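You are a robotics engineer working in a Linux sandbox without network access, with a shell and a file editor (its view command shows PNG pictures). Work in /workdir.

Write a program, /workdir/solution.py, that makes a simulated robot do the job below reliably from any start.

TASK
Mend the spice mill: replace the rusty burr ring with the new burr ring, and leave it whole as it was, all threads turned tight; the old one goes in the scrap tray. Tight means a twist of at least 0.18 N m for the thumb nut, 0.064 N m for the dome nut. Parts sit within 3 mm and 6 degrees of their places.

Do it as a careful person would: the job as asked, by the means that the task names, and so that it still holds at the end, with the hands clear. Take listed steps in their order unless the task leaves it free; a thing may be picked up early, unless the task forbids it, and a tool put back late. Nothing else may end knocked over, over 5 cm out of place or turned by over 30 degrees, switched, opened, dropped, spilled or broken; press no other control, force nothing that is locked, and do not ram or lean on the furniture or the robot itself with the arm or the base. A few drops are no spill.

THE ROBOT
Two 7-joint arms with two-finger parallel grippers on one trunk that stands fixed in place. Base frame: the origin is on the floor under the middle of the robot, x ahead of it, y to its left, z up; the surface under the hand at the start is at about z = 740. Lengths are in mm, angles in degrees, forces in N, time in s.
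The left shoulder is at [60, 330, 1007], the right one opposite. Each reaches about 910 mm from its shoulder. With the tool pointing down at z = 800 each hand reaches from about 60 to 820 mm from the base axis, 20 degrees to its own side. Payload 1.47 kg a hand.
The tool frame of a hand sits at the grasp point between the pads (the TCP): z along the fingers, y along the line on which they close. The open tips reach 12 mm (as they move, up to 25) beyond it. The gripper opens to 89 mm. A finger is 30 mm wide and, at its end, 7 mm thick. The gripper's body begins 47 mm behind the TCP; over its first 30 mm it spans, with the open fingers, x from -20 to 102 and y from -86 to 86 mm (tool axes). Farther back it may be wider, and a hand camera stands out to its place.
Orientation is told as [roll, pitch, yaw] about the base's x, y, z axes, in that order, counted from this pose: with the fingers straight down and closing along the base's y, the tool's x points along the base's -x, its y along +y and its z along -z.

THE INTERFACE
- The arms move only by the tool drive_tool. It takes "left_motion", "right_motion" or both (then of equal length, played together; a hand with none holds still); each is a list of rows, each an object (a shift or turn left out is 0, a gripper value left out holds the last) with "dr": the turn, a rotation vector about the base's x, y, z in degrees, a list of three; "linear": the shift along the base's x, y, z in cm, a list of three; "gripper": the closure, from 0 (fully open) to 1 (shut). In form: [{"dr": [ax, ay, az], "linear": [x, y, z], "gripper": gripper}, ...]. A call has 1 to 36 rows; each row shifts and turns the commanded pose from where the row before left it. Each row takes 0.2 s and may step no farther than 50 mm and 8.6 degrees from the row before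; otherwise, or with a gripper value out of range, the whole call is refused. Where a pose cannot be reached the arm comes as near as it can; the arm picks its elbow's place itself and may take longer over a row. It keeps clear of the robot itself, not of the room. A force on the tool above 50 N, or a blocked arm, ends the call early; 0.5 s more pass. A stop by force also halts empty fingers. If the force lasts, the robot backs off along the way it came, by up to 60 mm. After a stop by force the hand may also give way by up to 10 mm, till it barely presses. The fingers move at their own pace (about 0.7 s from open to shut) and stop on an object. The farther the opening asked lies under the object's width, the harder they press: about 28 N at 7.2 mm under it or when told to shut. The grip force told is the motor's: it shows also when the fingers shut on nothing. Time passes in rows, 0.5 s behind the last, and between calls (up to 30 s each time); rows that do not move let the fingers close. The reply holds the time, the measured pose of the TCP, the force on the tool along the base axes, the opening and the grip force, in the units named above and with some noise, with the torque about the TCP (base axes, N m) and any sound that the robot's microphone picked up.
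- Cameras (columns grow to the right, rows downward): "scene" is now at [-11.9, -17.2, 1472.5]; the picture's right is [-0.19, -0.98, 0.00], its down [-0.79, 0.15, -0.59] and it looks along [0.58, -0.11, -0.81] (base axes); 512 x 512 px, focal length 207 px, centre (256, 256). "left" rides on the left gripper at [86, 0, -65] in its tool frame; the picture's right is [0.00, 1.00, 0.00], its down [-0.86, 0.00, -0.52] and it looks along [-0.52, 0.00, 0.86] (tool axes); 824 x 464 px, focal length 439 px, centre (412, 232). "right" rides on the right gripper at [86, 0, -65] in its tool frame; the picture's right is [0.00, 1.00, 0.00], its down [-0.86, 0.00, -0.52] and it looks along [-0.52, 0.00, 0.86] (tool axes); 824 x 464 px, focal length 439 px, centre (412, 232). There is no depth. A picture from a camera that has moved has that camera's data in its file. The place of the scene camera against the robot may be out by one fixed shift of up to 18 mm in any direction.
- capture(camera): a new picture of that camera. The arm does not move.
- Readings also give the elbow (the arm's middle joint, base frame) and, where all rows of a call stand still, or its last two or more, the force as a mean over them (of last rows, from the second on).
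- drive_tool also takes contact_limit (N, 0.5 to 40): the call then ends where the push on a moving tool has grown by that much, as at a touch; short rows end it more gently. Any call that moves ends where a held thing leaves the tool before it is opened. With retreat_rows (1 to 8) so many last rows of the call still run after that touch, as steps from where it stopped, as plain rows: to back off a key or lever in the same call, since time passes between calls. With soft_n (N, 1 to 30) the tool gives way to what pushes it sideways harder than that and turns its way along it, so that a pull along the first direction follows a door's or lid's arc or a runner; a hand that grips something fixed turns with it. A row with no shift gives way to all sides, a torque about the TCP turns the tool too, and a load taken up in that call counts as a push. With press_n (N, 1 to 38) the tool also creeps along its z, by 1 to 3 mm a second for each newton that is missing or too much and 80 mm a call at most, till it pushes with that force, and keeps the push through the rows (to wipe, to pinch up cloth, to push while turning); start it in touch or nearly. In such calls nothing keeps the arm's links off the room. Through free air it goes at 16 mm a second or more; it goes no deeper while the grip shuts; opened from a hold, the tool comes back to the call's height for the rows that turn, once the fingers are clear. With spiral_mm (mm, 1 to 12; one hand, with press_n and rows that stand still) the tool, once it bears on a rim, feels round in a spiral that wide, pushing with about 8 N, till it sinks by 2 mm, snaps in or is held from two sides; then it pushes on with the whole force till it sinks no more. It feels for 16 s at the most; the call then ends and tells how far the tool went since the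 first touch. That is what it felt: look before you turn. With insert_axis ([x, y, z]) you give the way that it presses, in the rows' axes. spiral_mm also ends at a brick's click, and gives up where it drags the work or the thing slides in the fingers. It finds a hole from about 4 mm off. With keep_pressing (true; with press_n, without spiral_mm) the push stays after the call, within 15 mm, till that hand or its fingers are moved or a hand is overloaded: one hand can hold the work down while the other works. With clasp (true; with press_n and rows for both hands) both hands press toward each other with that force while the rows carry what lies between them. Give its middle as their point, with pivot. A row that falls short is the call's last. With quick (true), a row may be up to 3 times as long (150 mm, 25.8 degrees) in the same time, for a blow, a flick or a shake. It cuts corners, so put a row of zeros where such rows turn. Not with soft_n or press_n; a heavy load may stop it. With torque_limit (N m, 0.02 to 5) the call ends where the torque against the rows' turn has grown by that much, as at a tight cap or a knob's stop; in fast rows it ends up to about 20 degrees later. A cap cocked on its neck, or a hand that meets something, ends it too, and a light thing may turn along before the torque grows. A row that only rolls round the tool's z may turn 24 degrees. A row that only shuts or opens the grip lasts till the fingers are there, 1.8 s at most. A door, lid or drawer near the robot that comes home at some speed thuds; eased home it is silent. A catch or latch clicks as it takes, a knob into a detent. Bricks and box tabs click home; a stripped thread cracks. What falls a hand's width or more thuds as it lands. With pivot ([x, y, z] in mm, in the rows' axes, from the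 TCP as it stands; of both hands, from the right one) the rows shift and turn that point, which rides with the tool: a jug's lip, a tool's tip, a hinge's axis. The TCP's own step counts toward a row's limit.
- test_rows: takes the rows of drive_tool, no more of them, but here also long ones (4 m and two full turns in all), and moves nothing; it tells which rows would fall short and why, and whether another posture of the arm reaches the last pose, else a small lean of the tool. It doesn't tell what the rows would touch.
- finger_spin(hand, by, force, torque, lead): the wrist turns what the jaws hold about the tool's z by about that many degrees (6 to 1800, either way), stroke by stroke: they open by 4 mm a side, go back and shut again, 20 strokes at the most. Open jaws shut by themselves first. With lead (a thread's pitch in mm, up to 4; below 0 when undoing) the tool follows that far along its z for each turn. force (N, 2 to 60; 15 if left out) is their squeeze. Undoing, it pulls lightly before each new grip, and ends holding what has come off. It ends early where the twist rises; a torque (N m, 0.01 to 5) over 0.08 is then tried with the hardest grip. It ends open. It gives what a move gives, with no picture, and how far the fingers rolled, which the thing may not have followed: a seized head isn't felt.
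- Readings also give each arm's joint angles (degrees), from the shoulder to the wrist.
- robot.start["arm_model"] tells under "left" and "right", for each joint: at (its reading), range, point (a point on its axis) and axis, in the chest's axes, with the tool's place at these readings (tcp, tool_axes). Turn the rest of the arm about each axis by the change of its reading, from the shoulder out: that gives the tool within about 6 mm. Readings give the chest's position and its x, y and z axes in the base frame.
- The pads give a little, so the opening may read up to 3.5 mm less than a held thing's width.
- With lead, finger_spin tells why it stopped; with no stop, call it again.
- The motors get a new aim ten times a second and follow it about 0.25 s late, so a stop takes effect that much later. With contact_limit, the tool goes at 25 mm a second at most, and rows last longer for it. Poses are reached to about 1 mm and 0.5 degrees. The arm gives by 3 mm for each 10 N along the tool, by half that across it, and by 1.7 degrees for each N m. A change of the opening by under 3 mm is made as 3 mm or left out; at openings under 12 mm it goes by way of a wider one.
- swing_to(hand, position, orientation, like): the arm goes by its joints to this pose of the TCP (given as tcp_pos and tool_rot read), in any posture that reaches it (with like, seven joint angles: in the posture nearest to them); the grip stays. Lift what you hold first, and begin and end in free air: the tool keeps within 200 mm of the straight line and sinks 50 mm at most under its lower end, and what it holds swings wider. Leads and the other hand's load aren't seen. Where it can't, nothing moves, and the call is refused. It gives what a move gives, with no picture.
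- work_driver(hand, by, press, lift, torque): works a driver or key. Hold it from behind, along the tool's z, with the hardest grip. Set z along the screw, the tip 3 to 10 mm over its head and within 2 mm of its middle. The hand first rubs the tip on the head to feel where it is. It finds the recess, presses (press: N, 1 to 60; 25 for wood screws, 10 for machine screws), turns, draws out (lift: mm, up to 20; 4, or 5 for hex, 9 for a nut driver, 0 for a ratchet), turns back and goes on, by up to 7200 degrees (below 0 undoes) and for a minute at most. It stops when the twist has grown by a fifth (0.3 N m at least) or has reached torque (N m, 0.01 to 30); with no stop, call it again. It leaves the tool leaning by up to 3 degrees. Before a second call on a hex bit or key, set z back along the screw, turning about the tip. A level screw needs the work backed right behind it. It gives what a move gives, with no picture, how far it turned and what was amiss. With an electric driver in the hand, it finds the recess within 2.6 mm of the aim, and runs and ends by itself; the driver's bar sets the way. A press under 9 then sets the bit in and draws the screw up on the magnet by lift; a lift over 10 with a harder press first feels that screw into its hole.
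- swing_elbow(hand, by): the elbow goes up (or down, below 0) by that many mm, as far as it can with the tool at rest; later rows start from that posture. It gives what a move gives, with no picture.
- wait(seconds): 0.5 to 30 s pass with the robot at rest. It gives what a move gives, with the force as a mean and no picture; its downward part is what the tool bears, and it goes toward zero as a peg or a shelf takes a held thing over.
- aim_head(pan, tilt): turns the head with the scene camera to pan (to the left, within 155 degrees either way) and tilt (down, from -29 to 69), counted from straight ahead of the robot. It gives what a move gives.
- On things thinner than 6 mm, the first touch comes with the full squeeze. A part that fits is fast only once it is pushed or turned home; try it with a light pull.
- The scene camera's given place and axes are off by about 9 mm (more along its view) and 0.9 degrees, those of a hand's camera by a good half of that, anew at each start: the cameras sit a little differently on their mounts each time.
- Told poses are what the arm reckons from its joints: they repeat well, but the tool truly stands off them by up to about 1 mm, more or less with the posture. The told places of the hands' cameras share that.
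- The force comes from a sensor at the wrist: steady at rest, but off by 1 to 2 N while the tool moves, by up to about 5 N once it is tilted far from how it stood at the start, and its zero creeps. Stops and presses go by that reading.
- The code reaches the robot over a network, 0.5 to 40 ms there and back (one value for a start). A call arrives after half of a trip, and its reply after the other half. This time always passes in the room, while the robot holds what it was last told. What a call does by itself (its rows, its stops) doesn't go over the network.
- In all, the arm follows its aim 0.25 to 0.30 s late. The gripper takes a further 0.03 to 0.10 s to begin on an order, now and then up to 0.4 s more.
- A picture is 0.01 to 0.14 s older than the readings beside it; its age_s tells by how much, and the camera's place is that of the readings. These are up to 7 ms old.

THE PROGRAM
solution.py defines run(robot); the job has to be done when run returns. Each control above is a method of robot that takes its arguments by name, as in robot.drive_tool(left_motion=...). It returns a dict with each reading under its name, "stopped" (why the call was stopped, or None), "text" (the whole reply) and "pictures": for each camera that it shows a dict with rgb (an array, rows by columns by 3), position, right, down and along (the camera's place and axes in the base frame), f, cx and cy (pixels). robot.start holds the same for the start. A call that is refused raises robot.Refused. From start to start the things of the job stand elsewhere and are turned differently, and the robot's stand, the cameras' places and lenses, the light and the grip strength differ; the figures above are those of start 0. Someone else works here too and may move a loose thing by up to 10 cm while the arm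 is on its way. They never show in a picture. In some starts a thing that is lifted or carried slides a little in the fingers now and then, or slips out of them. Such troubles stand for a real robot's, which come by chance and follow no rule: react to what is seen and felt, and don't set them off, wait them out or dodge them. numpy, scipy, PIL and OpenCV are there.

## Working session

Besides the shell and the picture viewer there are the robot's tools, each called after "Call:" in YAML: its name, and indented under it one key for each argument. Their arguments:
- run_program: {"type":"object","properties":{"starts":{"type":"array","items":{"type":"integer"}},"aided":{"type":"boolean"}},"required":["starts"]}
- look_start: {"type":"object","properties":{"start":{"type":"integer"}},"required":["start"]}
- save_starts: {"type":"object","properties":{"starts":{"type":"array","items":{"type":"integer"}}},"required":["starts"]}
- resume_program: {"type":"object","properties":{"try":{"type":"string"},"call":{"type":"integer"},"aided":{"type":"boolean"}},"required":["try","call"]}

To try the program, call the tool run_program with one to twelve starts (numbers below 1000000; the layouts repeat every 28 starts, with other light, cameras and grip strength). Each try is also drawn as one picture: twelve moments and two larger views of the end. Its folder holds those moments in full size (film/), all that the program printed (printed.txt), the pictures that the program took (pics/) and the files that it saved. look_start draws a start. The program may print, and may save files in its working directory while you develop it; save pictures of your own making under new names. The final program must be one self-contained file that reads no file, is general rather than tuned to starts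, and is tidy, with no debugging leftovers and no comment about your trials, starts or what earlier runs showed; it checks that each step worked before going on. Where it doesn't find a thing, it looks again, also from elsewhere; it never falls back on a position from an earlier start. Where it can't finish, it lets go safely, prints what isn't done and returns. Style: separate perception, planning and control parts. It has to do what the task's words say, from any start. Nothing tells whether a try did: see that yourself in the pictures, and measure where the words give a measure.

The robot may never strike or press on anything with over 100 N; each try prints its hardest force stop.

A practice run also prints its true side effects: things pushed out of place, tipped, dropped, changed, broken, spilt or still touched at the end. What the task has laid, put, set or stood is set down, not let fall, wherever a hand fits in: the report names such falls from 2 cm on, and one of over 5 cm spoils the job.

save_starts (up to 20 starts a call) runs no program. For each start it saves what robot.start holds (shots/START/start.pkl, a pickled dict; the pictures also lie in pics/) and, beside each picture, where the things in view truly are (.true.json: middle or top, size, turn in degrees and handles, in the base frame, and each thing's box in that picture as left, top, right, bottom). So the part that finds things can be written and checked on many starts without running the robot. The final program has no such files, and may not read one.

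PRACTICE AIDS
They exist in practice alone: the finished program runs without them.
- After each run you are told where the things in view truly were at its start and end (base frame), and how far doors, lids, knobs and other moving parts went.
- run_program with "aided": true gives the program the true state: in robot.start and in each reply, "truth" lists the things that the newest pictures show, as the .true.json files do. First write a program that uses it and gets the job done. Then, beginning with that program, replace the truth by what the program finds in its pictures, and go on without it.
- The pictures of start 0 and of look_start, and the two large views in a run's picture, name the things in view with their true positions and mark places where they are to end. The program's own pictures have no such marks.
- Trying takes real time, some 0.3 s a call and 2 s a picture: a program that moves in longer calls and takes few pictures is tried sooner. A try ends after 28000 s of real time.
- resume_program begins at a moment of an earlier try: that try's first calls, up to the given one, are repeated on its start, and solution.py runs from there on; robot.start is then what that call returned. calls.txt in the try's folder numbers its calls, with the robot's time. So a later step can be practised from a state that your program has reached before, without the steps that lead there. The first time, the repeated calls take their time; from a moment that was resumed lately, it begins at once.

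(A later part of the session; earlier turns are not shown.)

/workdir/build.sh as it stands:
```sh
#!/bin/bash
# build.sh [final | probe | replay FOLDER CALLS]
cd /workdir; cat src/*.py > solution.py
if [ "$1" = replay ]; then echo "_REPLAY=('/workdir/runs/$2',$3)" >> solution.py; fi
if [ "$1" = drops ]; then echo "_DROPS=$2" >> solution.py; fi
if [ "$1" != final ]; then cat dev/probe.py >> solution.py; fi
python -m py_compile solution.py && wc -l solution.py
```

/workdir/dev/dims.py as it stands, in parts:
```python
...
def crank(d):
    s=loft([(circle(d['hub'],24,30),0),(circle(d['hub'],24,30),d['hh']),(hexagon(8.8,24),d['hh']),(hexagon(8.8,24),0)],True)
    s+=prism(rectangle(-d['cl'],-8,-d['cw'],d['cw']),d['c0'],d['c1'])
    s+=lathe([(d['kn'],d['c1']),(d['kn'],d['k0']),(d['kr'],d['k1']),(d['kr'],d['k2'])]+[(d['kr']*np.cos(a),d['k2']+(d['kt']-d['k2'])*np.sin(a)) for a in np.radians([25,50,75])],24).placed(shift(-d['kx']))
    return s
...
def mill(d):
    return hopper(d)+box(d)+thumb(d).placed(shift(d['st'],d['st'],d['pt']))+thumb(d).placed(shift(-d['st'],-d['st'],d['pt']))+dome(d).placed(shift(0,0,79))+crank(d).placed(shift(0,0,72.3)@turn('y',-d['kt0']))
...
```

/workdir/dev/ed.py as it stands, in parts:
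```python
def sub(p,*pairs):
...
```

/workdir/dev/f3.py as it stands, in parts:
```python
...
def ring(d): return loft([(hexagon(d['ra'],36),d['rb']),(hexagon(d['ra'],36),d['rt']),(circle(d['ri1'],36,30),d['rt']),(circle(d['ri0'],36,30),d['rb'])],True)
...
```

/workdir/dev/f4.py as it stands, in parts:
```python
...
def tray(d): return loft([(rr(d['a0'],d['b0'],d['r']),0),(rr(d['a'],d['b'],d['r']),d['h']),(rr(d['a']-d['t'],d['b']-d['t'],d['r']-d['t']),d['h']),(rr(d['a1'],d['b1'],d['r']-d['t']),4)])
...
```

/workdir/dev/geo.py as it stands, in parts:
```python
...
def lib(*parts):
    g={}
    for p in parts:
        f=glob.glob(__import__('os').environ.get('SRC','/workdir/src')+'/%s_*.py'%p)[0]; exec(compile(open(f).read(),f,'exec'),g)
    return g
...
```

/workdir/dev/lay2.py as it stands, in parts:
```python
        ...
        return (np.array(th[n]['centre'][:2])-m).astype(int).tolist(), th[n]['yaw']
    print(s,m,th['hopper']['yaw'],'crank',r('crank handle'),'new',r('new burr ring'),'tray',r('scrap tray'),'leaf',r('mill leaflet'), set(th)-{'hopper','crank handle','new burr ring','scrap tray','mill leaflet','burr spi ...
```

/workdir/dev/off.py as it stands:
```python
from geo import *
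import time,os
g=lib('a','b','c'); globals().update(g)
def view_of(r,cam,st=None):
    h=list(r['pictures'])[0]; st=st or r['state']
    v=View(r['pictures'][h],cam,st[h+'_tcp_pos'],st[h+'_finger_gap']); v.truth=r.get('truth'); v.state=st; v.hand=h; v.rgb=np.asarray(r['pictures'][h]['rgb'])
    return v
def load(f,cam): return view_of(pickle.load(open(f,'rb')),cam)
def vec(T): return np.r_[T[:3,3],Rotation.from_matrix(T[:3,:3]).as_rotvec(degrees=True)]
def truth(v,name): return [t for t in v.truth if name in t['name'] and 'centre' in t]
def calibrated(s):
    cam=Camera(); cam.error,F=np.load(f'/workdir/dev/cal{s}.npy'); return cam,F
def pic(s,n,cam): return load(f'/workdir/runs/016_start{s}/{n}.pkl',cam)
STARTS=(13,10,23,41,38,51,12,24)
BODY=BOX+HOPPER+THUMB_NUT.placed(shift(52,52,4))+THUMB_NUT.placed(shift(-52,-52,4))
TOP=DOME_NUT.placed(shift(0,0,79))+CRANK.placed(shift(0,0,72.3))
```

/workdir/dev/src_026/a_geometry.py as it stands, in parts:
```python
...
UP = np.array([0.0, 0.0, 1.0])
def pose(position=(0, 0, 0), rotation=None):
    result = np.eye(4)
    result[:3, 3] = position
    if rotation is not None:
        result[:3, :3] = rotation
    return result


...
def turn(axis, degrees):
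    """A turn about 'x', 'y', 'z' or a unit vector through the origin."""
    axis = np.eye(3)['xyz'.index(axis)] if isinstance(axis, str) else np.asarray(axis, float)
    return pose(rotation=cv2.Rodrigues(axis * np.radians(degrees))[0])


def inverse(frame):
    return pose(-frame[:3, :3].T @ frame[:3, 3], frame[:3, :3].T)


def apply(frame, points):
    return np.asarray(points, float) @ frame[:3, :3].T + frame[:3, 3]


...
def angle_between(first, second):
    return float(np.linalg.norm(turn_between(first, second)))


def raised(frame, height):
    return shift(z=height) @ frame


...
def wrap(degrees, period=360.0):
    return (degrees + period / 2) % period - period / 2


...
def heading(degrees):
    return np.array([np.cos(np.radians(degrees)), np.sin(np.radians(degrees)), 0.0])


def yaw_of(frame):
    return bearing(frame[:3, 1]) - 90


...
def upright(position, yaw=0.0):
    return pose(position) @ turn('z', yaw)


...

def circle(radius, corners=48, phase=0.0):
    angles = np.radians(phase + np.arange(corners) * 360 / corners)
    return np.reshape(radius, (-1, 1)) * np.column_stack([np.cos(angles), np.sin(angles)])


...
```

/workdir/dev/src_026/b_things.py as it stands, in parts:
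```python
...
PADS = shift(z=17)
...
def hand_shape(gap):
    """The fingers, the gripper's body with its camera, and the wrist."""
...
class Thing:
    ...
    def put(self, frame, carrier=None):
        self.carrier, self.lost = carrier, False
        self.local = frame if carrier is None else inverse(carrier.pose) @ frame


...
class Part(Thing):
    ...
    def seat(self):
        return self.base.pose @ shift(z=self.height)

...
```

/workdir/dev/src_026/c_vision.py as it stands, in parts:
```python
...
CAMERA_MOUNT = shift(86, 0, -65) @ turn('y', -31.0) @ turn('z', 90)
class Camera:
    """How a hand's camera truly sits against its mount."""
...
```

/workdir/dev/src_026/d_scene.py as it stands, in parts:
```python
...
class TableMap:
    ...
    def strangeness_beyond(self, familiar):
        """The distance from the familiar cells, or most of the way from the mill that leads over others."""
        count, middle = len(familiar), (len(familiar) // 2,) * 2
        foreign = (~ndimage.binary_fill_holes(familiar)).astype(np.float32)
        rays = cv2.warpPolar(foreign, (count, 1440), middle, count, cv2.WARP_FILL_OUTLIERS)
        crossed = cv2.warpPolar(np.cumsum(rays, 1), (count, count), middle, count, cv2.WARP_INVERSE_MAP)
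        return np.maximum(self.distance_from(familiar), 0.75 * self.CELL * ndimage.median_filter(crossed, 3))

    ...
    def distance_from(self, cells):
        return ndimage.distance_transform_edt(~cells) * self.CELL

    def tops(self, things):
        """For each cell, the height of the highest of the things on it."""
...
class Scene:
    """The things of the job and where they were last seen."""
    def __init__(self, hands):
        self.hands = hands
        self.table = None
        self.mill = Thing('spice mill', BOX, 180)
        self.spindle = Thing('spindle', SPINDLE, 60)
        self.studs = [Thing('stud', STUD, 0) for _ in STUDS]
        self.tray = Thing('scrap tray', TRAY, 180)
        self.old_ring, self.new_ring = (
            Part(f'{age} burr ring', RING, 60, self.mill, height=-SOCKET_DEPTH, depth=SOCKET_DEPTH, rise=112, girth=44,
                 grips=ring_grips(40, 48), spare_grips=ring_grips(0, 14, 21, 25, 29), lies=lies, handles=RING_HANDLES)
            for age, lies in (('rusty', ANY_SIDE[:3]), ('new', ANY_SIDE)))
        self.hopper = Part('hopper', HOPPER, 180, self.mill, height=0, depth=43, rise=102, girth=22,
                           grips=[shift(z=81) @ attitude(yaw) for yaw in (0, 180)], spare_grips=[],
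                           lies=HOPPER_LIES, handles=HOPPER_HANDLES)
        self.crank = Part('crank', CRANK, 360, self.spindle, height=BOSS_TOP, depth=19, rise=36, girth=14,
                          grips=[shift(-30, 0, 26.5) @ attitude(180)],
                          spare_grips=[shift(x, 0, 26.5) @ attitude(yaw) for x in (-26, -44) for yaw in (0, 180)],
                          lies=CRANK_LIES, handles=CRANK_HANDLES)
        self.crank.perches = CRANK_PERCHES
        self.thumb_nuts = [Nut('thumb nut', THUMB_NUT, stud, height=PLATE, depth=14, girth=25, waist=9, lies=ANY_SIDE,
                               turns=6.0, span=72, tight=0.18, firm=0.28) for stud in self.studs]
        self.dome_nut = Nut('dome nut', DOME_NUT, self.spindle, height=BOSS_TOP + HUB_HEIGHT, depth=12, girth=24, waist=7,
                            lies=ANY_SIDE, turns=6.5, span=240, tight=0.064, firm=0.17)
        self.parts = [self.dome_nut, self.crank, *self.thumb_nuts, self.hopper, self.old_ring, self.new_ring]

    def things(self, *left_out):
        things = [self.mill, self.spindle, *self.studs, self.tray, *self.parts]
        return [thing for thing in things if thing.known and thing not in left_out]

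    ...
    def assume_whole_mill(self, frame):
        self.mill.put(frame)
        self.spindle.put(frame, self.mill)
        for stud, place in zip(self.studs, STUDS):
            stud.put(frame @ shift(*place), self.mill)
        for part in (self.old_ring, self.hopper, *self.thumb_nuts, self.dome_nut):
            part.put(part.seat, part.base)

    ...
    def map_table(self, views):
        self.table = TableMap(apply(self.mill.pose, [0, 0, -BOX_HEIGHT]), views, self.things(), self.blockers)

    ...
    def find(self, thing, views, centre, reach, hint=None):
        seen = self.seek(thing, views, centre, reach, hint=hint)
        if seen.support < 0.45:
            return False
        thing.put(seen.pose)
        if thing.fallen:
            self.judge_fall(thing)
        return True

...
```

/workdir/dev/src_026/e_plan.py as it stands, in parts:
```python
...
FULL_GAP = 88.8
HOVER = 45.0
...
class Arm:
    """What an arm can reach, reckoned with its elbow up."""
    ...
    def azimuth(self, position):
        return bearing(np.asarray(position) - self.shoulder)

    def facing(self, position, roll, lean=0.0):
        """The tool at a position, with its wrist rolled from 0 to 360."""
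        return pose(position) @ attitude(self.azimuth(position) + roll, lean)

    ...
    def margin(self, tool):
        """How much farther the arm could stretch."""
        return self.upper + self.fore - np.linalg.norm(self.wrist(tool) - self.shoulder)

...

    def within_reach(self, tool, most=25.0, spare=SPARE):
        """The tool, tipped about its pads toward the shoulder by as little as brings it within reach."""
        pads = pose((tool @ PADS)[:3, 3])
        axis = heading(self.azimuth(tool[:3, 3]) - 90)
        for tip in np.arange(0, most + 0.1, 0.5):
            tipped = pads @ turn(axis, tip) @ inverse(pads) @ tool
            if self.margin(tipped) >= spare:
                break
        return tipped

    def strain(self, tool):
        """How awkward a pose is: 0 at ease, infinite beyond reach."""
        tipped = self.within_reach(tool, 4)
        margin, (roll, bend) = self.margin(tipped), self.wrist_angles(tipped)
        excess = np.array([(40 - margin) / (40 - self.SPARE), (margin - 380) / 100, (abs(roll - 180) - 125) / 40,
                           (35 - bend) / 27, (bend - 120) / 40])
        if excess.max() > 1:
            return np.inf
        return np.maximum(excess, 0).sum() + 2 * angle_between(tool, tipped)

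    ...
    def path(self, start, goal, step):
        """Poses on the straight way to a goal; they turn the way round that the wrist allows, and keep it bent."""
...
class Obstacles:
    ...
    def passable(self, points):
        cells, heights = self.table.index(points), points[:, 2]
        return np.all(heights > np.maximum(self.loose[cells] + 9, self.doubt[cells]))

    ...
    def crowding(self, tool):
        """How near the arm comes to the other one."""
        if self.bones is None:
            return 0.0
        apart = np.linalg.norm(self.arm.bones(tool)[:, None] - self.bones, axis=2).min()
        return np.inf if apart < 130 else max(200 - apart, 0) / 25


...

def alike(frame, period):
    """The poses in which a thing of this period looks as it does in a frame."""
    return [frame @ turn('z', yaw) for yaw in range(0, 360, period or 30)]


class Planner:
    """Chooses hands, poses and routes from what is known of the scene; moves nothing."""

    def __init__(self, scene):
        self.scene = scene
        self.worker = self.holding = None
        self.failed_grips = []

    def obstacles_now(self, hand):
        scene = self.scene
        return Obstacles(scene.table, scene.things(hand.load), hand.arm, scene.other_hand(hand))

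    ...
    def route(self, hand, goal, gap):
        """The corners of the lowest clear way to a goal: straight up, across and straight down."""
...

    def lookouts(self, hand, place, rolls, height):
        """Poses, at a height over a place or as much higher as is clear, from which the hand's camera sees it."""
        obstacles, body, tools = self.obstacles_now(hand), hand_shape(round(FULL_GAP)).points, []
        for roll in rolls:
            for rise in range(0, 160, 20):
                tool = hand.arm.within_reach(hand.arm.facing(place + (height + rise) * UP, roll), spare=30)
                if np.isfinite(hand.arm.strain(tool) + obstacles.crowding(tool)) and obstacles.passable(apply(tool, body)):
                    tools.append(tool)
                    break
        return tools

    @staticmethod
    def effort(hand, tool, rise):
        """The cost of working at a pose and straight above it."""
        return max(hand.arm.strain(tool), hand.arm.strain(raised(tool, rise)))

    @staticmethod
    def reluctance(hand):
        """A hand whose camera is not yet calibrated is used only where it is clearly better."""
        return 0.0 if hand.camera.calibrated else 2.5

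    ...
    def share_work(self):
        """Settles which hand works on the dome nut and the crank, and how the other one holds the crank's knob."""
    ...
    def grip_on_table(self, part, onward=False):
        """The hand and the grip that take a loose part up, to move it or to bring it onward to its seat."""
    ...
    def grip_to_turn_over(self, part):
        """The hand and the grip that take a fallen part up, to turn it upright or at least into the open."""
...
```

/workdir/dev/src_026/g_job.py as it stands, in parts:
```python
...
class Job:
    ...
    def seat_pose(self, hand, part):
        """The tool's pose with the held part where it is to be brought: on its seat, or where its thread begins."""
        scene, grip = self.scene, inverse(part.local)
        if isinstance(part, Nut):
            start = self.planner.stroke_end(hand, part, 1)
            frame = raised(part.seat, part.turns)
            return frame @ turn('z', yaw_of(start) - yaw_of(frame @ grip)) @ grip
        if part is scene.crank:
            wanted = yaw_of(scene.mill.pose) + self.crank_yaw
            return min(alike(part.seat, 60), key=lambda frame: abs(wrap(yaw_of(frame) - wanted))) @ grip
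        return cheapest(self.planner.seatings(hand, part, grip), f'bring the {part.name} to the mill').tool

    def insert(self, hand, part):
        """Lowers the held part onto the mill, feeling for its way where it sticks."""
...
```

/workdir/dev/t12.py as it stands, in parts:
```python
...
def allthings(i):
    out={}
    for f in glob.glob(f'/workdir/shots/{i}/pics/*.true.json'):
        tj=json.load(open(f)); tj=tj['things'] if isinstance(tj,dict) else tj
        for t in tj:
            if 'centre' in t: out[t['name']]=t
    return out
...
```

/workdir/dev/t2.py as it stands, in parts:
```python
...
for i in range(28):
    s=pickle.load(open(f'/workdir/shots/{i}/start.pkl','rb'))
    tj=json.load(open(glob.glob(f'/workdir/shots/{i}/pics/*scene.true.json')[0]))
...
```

```bash
cd /workdir; cat > /tmp/e.py <<'EOF'
import sys; sys.path.insert(0,'/workdir/dev')
from ed import sub
sub('src/a_geometry.py',
("def circle(radius, corners=48, phase=0.0):",
'''def alike(frame, period):
    """The poses in which a thing of this period looks as it does in a frame."""
    return [frame @ turn('z', yaw) for yaw in range(0, 360, period or 30)]


def nearest_alike(frame, period, other):
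    """Of the poses that look like a frame, the one that is turned least from another."""
    return min(alike(frame, period), key=lambda like: angle_between(like, other))


def circle(radius, corners=48, phase=0.0):'''))
sub('src/e_plan.py',
(("def alike(frame, period):","class Planner:"),""),
(("    def within_reach(self, tool, most=25.0, spare=SPARE):","    def strain("),
'''    def tipped(self, tool, pivot, degrees):
        """The tool, tipped about a point toward the shoulder."""
        return pose(pivot) @ turn(heading(self.azimuth(tool[:3, 3]) - 90), degrees) @ pose(-pivot) @ tool

    def within_reach(self, tool, most=25.0, spare=SPARE):
        """The tool, tipped about its pads by as little as brings it within reach."""
        for tip in np.arange(0, most + 0.1, 0.5):
            tipped = self.tipped(tool, (tool @ PADS)[:3, 3], tip)
            if self.margin(tipped) >= spare:
                break
        return tipped

'''),
(("    def lookouts(self, hand, place, rolls, height):","    @staticmethod\n    def effort("),
'''    def lookouts(self, hand, place, rolls, height):
        """Poses from which the hand's camera sees a place: from a height or as much more as is clear, aslant if far."""
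        arm, obstacles, body, tools = hand.arm, self.obstacles_now(hand), hand_shape(round(FULL_GAP)).points, []
        for roll in rolls:
            for slant, rise in itertools.product((0, 12, 24, 36), range(0, 160, 20)):
                tool = arm.within_reach(arm.tipped(arm.facing(place + (height + rise) * UP, roll), place, slant), spare=30)
                if np.isfinite(arm.strain(tool) + obstacles.crowding(tool)) and obstacles.passable(apply(tool, body)):
                    tools.append(tool)
                    break
        return tools

'''))
sub('src/d_scene.py',
("""        thing.put(seen.pose)
        if thing.fallen:
""","""        thing.put(seen.pose if thing.local is None else nearest_alike(seen.pose, thing.period, thing.pose))
        if thing.fallen:
"""))
sub('src/g_job.py',
("""            wanted = yaw_of(scene.mill.pose) + self.crank_yaw
            return min(alike(part.seat, 60), key=lambda frame: abs(wrap(yaw_of(frame) - wanted))) @ grip
""","""            return nearest_alike(part.seat, 60, scene.mill.pose @ turn('z', self.crank_yaw)) @ grip
"""))
EOF
python /tmp/e.py && ./build.sh final; cd dev; cat > t28.py <<'EOF'
# things moved by up to 100 mm: are there lookouts that show them, routes to these, and grips?
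from off import *
import json
g=lib('a','b','c','d','e','f'); globals().update(g)
class FH:
    def __init__(s,st,side): s.side=side; s.arm=Arm(st,side); s.camera=Camera(); s.camera.calibrated=True; s.pose=s.aim=s.arm.home; s.load=None; s.shape=hand_shape(89)
def allthings(i):
    out={}
    for f in glob.glob(f'/workdir/shots/{i}/pics/*.true.json'):
        tj=json.load(open(f)); tj=tj['things'] if isinstance(tj,dict) else tj
        for t in tj:
            if 'centre' in t: out[t['name']]=t
    return out
def shows(tool,p):
    q=apply(inverse(tool@CAMERA_MOUNT),p); u,v=q[:2]/q[2]*439
    return abs(u)<380 and -205<v<150
for i in [int(a) for a in sys.argv[1:]]:
    st=pickle.load(open(f'/workdir/shots/{i}/start.pkl','rb')); T=allthings(i); t0=time.time()
    hs=[FH(st,'left'),FH(st,'right')]; sc=Scene(hs); pl=Planner(sc); m=np.array([*T['hopper']['centre'][:2],822.])
    sc.assume_whole_mill(pose(m)); sc.crank.put(sc.crank.seat@turn('y',-2.6),sc.spindle)
    sc.tray.put(upright([*T['scrap tray']['centre'][:2],740],T['scrap tray']['yaw']))
    n=T['new burr ring']; home=upright([*n['centre'][:2],740],n['yaw']); ring=sc.new_ring; ring.put(home)
    sc.map_table([]); tb=sc.table; rel=tb.cells-m; foot=-182
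    tb.bare=(rel[...,0]>-262)&(rel[...,0]<np.where(rel[...,1]>30,450,290))&(rel[...,1]>foot+8)&(rel[...,1]<153)&(tb.distance_from(tb.tops(sc.things())>740)>8)
    tb.room=tb.distance_from(~tb.bare); tb.strangeness=tb.strangeness_beyond(tb.bare|(tb.distance_from(tb.tops(sc.things())>740)<24))
    tb.inland=tb.distance_from(~((rel[...,0]>-262)&(rel[...,0]<450)&(rel[...,1]>foot-25)&(rel[...,1]<153)))
    pl.share_work()
    for p in sc.parts[:6]: p.lost=True; p.carrier=None
    out=[]
    for a in range(0,360,45):
        fr=pose(95*heading(a))@home; p=fr[:3,3]; r=p-m
        if not(-235<r[0]<(420 if r[1]>55 else 265) and foot+35<r[1]<130) or np.abs(r[:2]).max()<112 or np.linalg.norm(p-sc.tray.pose[:3,3])<95: continue
        ring.put(home); ring.lost=True; ring.fallen=False; h=hs[0]; res=[]
        for place,rolls,height in ((home[:3,3],(100,220),250),(p+13*UP,(90,180,270),110)):
            h.aim=h.arm.home; good=0
            for tool in pl.lookouts(h,place,rolls,height):
                try: pl.route(h,tool,88.8); h.aim=tool; good+=shows(tool,p+13*UP)
                except Trouble: res.append('NOROUTE')
            res.append(good)
        ring.put(fr); h.aim=h.arm.home
        try:
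            c=pl.grip_on_table(ring,True); pl.route(c.hand,raised(fr@c.tool,HOVER),58); res.append(f'{c.hand.side[0]}{c.cost:.1f}')
        except Trouble as e:
            ring.fallen=True
            try: c=pl.grip_to_turn_over(ring); res.append(f'over{c.cost:.1f}')
            except Trouble: res.append('NOGRIP')
        out.append(f'{p[:2].round().astype(int)}'+','.join(map(str,res)))
    print(i,*out,'%.0fs'%(time.time()-t0),flush=True)
EOF
(timeout 560 python t28.py $(seq 0 13) > /tmp/a.txt 2>&1 & timeout 560 python t28.py $(seq 14 27) > /tmp/b.txt 2>&1; wait); cat /tmp/a.txt /tmp/b.txt | cut -c1-300
```

```text
2508 solution.py
0 [795  18]2,3,l0.2 [728  46]2,3,r0.9 [ 728 -144]1,3,r0.0 [ 795 -116]2,3,r0.9 2s
1 [884 102]2,3,l1.5 [817 130]2,3,l1.1 [750 102]2,3,r0.4 [722  35]2,3,r0.9 [750 -32]1,3,r0.1 [817 -60]1,3,r0.8 2s
2 [676  36]1,3,r0.6 [486  36]2,3,l2.8 0s
3 [833  69]2,3,l0.6 [805 136]2,3,l1.9 [671 136]2,3,l4.0 [738 -26]1,3,r4.0 [805   2]2,3,r0.2 1s
4 [907 -72]2,3,NOGRIP [879  -5]2,3,NOGRIP [812  23]2,3,l5.3 [ 812 -167]1,3,r0.5 [ 879 -139]2,3,r0.8 7s
5 [462 251]2,3,r0.1 [395 223]2,3,r0.0 1s
6 [888 141]2,3,l2.0 [754 141]2,3,l4.2 [726  74]2,3,l2.6 [754   7]1,3,r4.1 [821 -21]1,3,l0.9 2s
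7 [827  26]2,3,l0.7 [760  -2]2,3,r4.4 [732 -69]2,3,r4.0 [ 760 -136]1,3,r1.3 [ 827 -164]1,3,r1.8 2s
8 [892 147]2,3,l1.2 [825 175]2,3,l1.0 1s
9 [777 -81]2,3,r0.7 [749 -14]2,3,r0.0 [682  14]2,3,l4.4 1s
10 [863 128]2,3,l0.7 [835 195]2,3,l0.3 [768 223]2,3,l4.0 [768  33]1,3,l1.4 [835  61]2,3,l0.6 1s
11 [888  93]2,3,l6.7 [698  93]2,3,l4.0 [793  -2]1,3,r5.2 [860  26]2,3,l1.4 1s
12 [856 150]2,3,l0.9 [828 217]2,3,l0.0 [761 245]2,3,l4.0 [761  55]1,3,l2.2 [828  83]2,3,r3.8 1s
13 [813  19]2,3,l0.5 [746  47]2,3,r0.1 [679  19]2,3,l4.3 [ 679 -115]1,3,l3.1 [ 813 -115]2,3,r0.9 1s
14 [858  31]2,3,l1.2 [830  98]2,3,l0.7 [763 126]2,3,r1.0 [763 -64]1,3,r1.8 [830 -36]2,3,r0.7 2s
15 [812 234]1,3,l0.4 [622 234]2,3,l2.3 [650 167]1,3,l0.4 [717 139]1,3,l0.2 1s
16 [955 195]2,3,NOGRIP [927 262]2,3,over10.0 [860 290]2,3,l4.1 [860 100]1,3,l9.0 [927 128]2,3,NOGRIP 8s
17 0s
18 [508 193]2,3,r0.2 [441 165]2,3,r0.0 1s
19 [543 -32]1,3,l0.7 [515  35]1,3,l0.3 [448  63]2,3,r0.3 1s
20 [788 -91]2,3,r0.5 [760 -24]2,3,l0.0 [693   4]2,3,r1.8 1s
21 [777  -8]1,3,r0.0 [749  59]2,3,l0.1 [682  87]2,3,r2.9 [587  -8]2,3,l2.7 1s
22 [768 -29]1,3,l0.2 [740  38]2,3,r0.0 [673  66]2,3,l0.1 1s
23 [850 122]2,3,l0.4 [822 189]2,3,l0.2 [755 217]2,3,l4.0 [755  27]1,3,l0.8 [822  55]2,3,l0.3 1s
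24 [792 196]2,3,l0.1 [725 168]2,3,l0.1 [697 101]2,3,l4.0 [725  34]1,3,l0.1 [792   6]1,3,r0.6 1s
25 [805 240]1,3,l0.5 [710 145]1,3,l0.3 [777 173]1,3,l0.5 1s
26 [744 -55]1,3,r3.2 [554 -55]2,3,r1.2 1s
27 [845  96]2,3,l0.6 [778 124]2,3,l0.5 [711  96]2,3,l4.0 [683  29]2,3,l4.0 [711 -38]1,3,r1.3 [778 -66]1,3,l0.6 2s
```

```bash
cd /workdir/dev; rm -rf /tmp/s58; cp -r ../src /tmp/s58; sed -i 's/ring_grips(0, 14, 21, 25, 29)/ring_grips(0, 14, 21, 25, 29, 60)/' /tmp/s58/d_scene.py; SRC=/tmp/s58 python t28.py 4 16 11 8; python t27.py | tail -12
```

```text
4 [907 -72]2,3,NOGRIP [879  -5]2,3,NOGRIP [812  23]2,3,l5.3 [ 812 -167]1,3,r0.5 [ 879 -139]2,3,r0.8 8s
16 [955 195]2,3,NOGRIP [927 262]2,3,l10.9 [860 290]2,3,l4.1 [860 100]1,3,l9.0 [927 128]2,3,NOGRIP 6s
11 [888  93]2,3,l6.7 [698  93]2,3,l4.0 [793  -2]1,3,r5.2 [860  26]2,3,l1.4 1s
8 [892 147]2,3,l1.2 [825 175]2,3,l1.0 1s
new burr ring True [793.24  92.86 739.7 ]
True [865.41  42.22 739.7 ] -5.323252340680469 0.0 0.7377909882018299 485 32.24165344238281
False [865.41  42.22 739.7 ] -5.323252340680469 0.0 0.772112827907505 485 2.4282584190368652
left close lookouts 3
90 -27.553263871861304 (np.float64(90.0), np.float64(56.133527648748355)) 25.0 inf
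180 -27.553263871861077 (np.float64(180.0), np.float64(56.13352764874836)) 25.0 inf
270 -27.553263871861304 (np.float64(270.0), np.float64(56.133527648748355)) 25.0 inf
right close lookouts 3
90 -59.41635461280919 (np.float64(90.00000000000001), np.float64(55.95066587758906)) 25.0 inf
180 -59.41635461280919 (np.float64(180.00000000000003), np.float64(55.95066587758907)) 25.0 inf
270 -59.41635461280919 (np.float64(270.0), np.float64(55.95066587758905)) 25.0 inf
1.3285866672204278 left 48.00000000000003 -215.32325234068048
```

```bash
cd /workdir; ./build.sh final; rm -rf dev/src_027; cp -r src dev/src_027; awk 'length>130' solution.py | wc -l; cd dev; timeout 300 python t12.py 4 16 22 | cut -c1-400
```

```text
2508 solution.py
0
4 m[655. -30.] r[157. -42.]|Wr hold0.0|do r [  72. -136.] y-123 c0.1|cr r [  -8. -136.] y-210 c0.7|th l [ -96. -128.] y21 c0.6|th l [-80. 120.] y81 c0.6|ho r [-176.   80.] y-180 c0.0|old l y90 c0.2 tray y56|new r y-195 c4.5 L29|ledge [-40.  40.   0.] l y90 c0.0 L48|ho0.9|th1.6|th1.0|cr0.7|do0.1|9s
16 m[705. 170.] r[155.  25.]|Wl hold0.3|do l [ 56. 120.] y-134 c2.5|cr l [ -56. -136.] y30 c0.1|th l [ -96. -104.] y21 c0.8|th l [-80. 120.] y81 c0.6|ho l [-176.   48.] y-180 c0.0|old l y90 c0.3 tray y71|new l y-209 c5.2 L29|ledge [-40.  40.   0.] l y90 c0.0 L48|ho0.9|th1.3|th1.9|cr0.1|do5.1|11s
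22 m[505.  70.] r[168. -99.]|Wl hold0.1|do l [128.  96.] y-120 c0.0|cr l [  72. -128.] y-210 c0.0|th l [-144.   64.] y-129 c0.4|th l [ -88. -128.] y21 c0.0|ho l [160.   8.] y-180 c0.0|old l y90 c0.8 tray y-129|new l y-171 c0.9 L40|ho0.0|th0.0|th0.4|cr0.0|do0.0|10s
```

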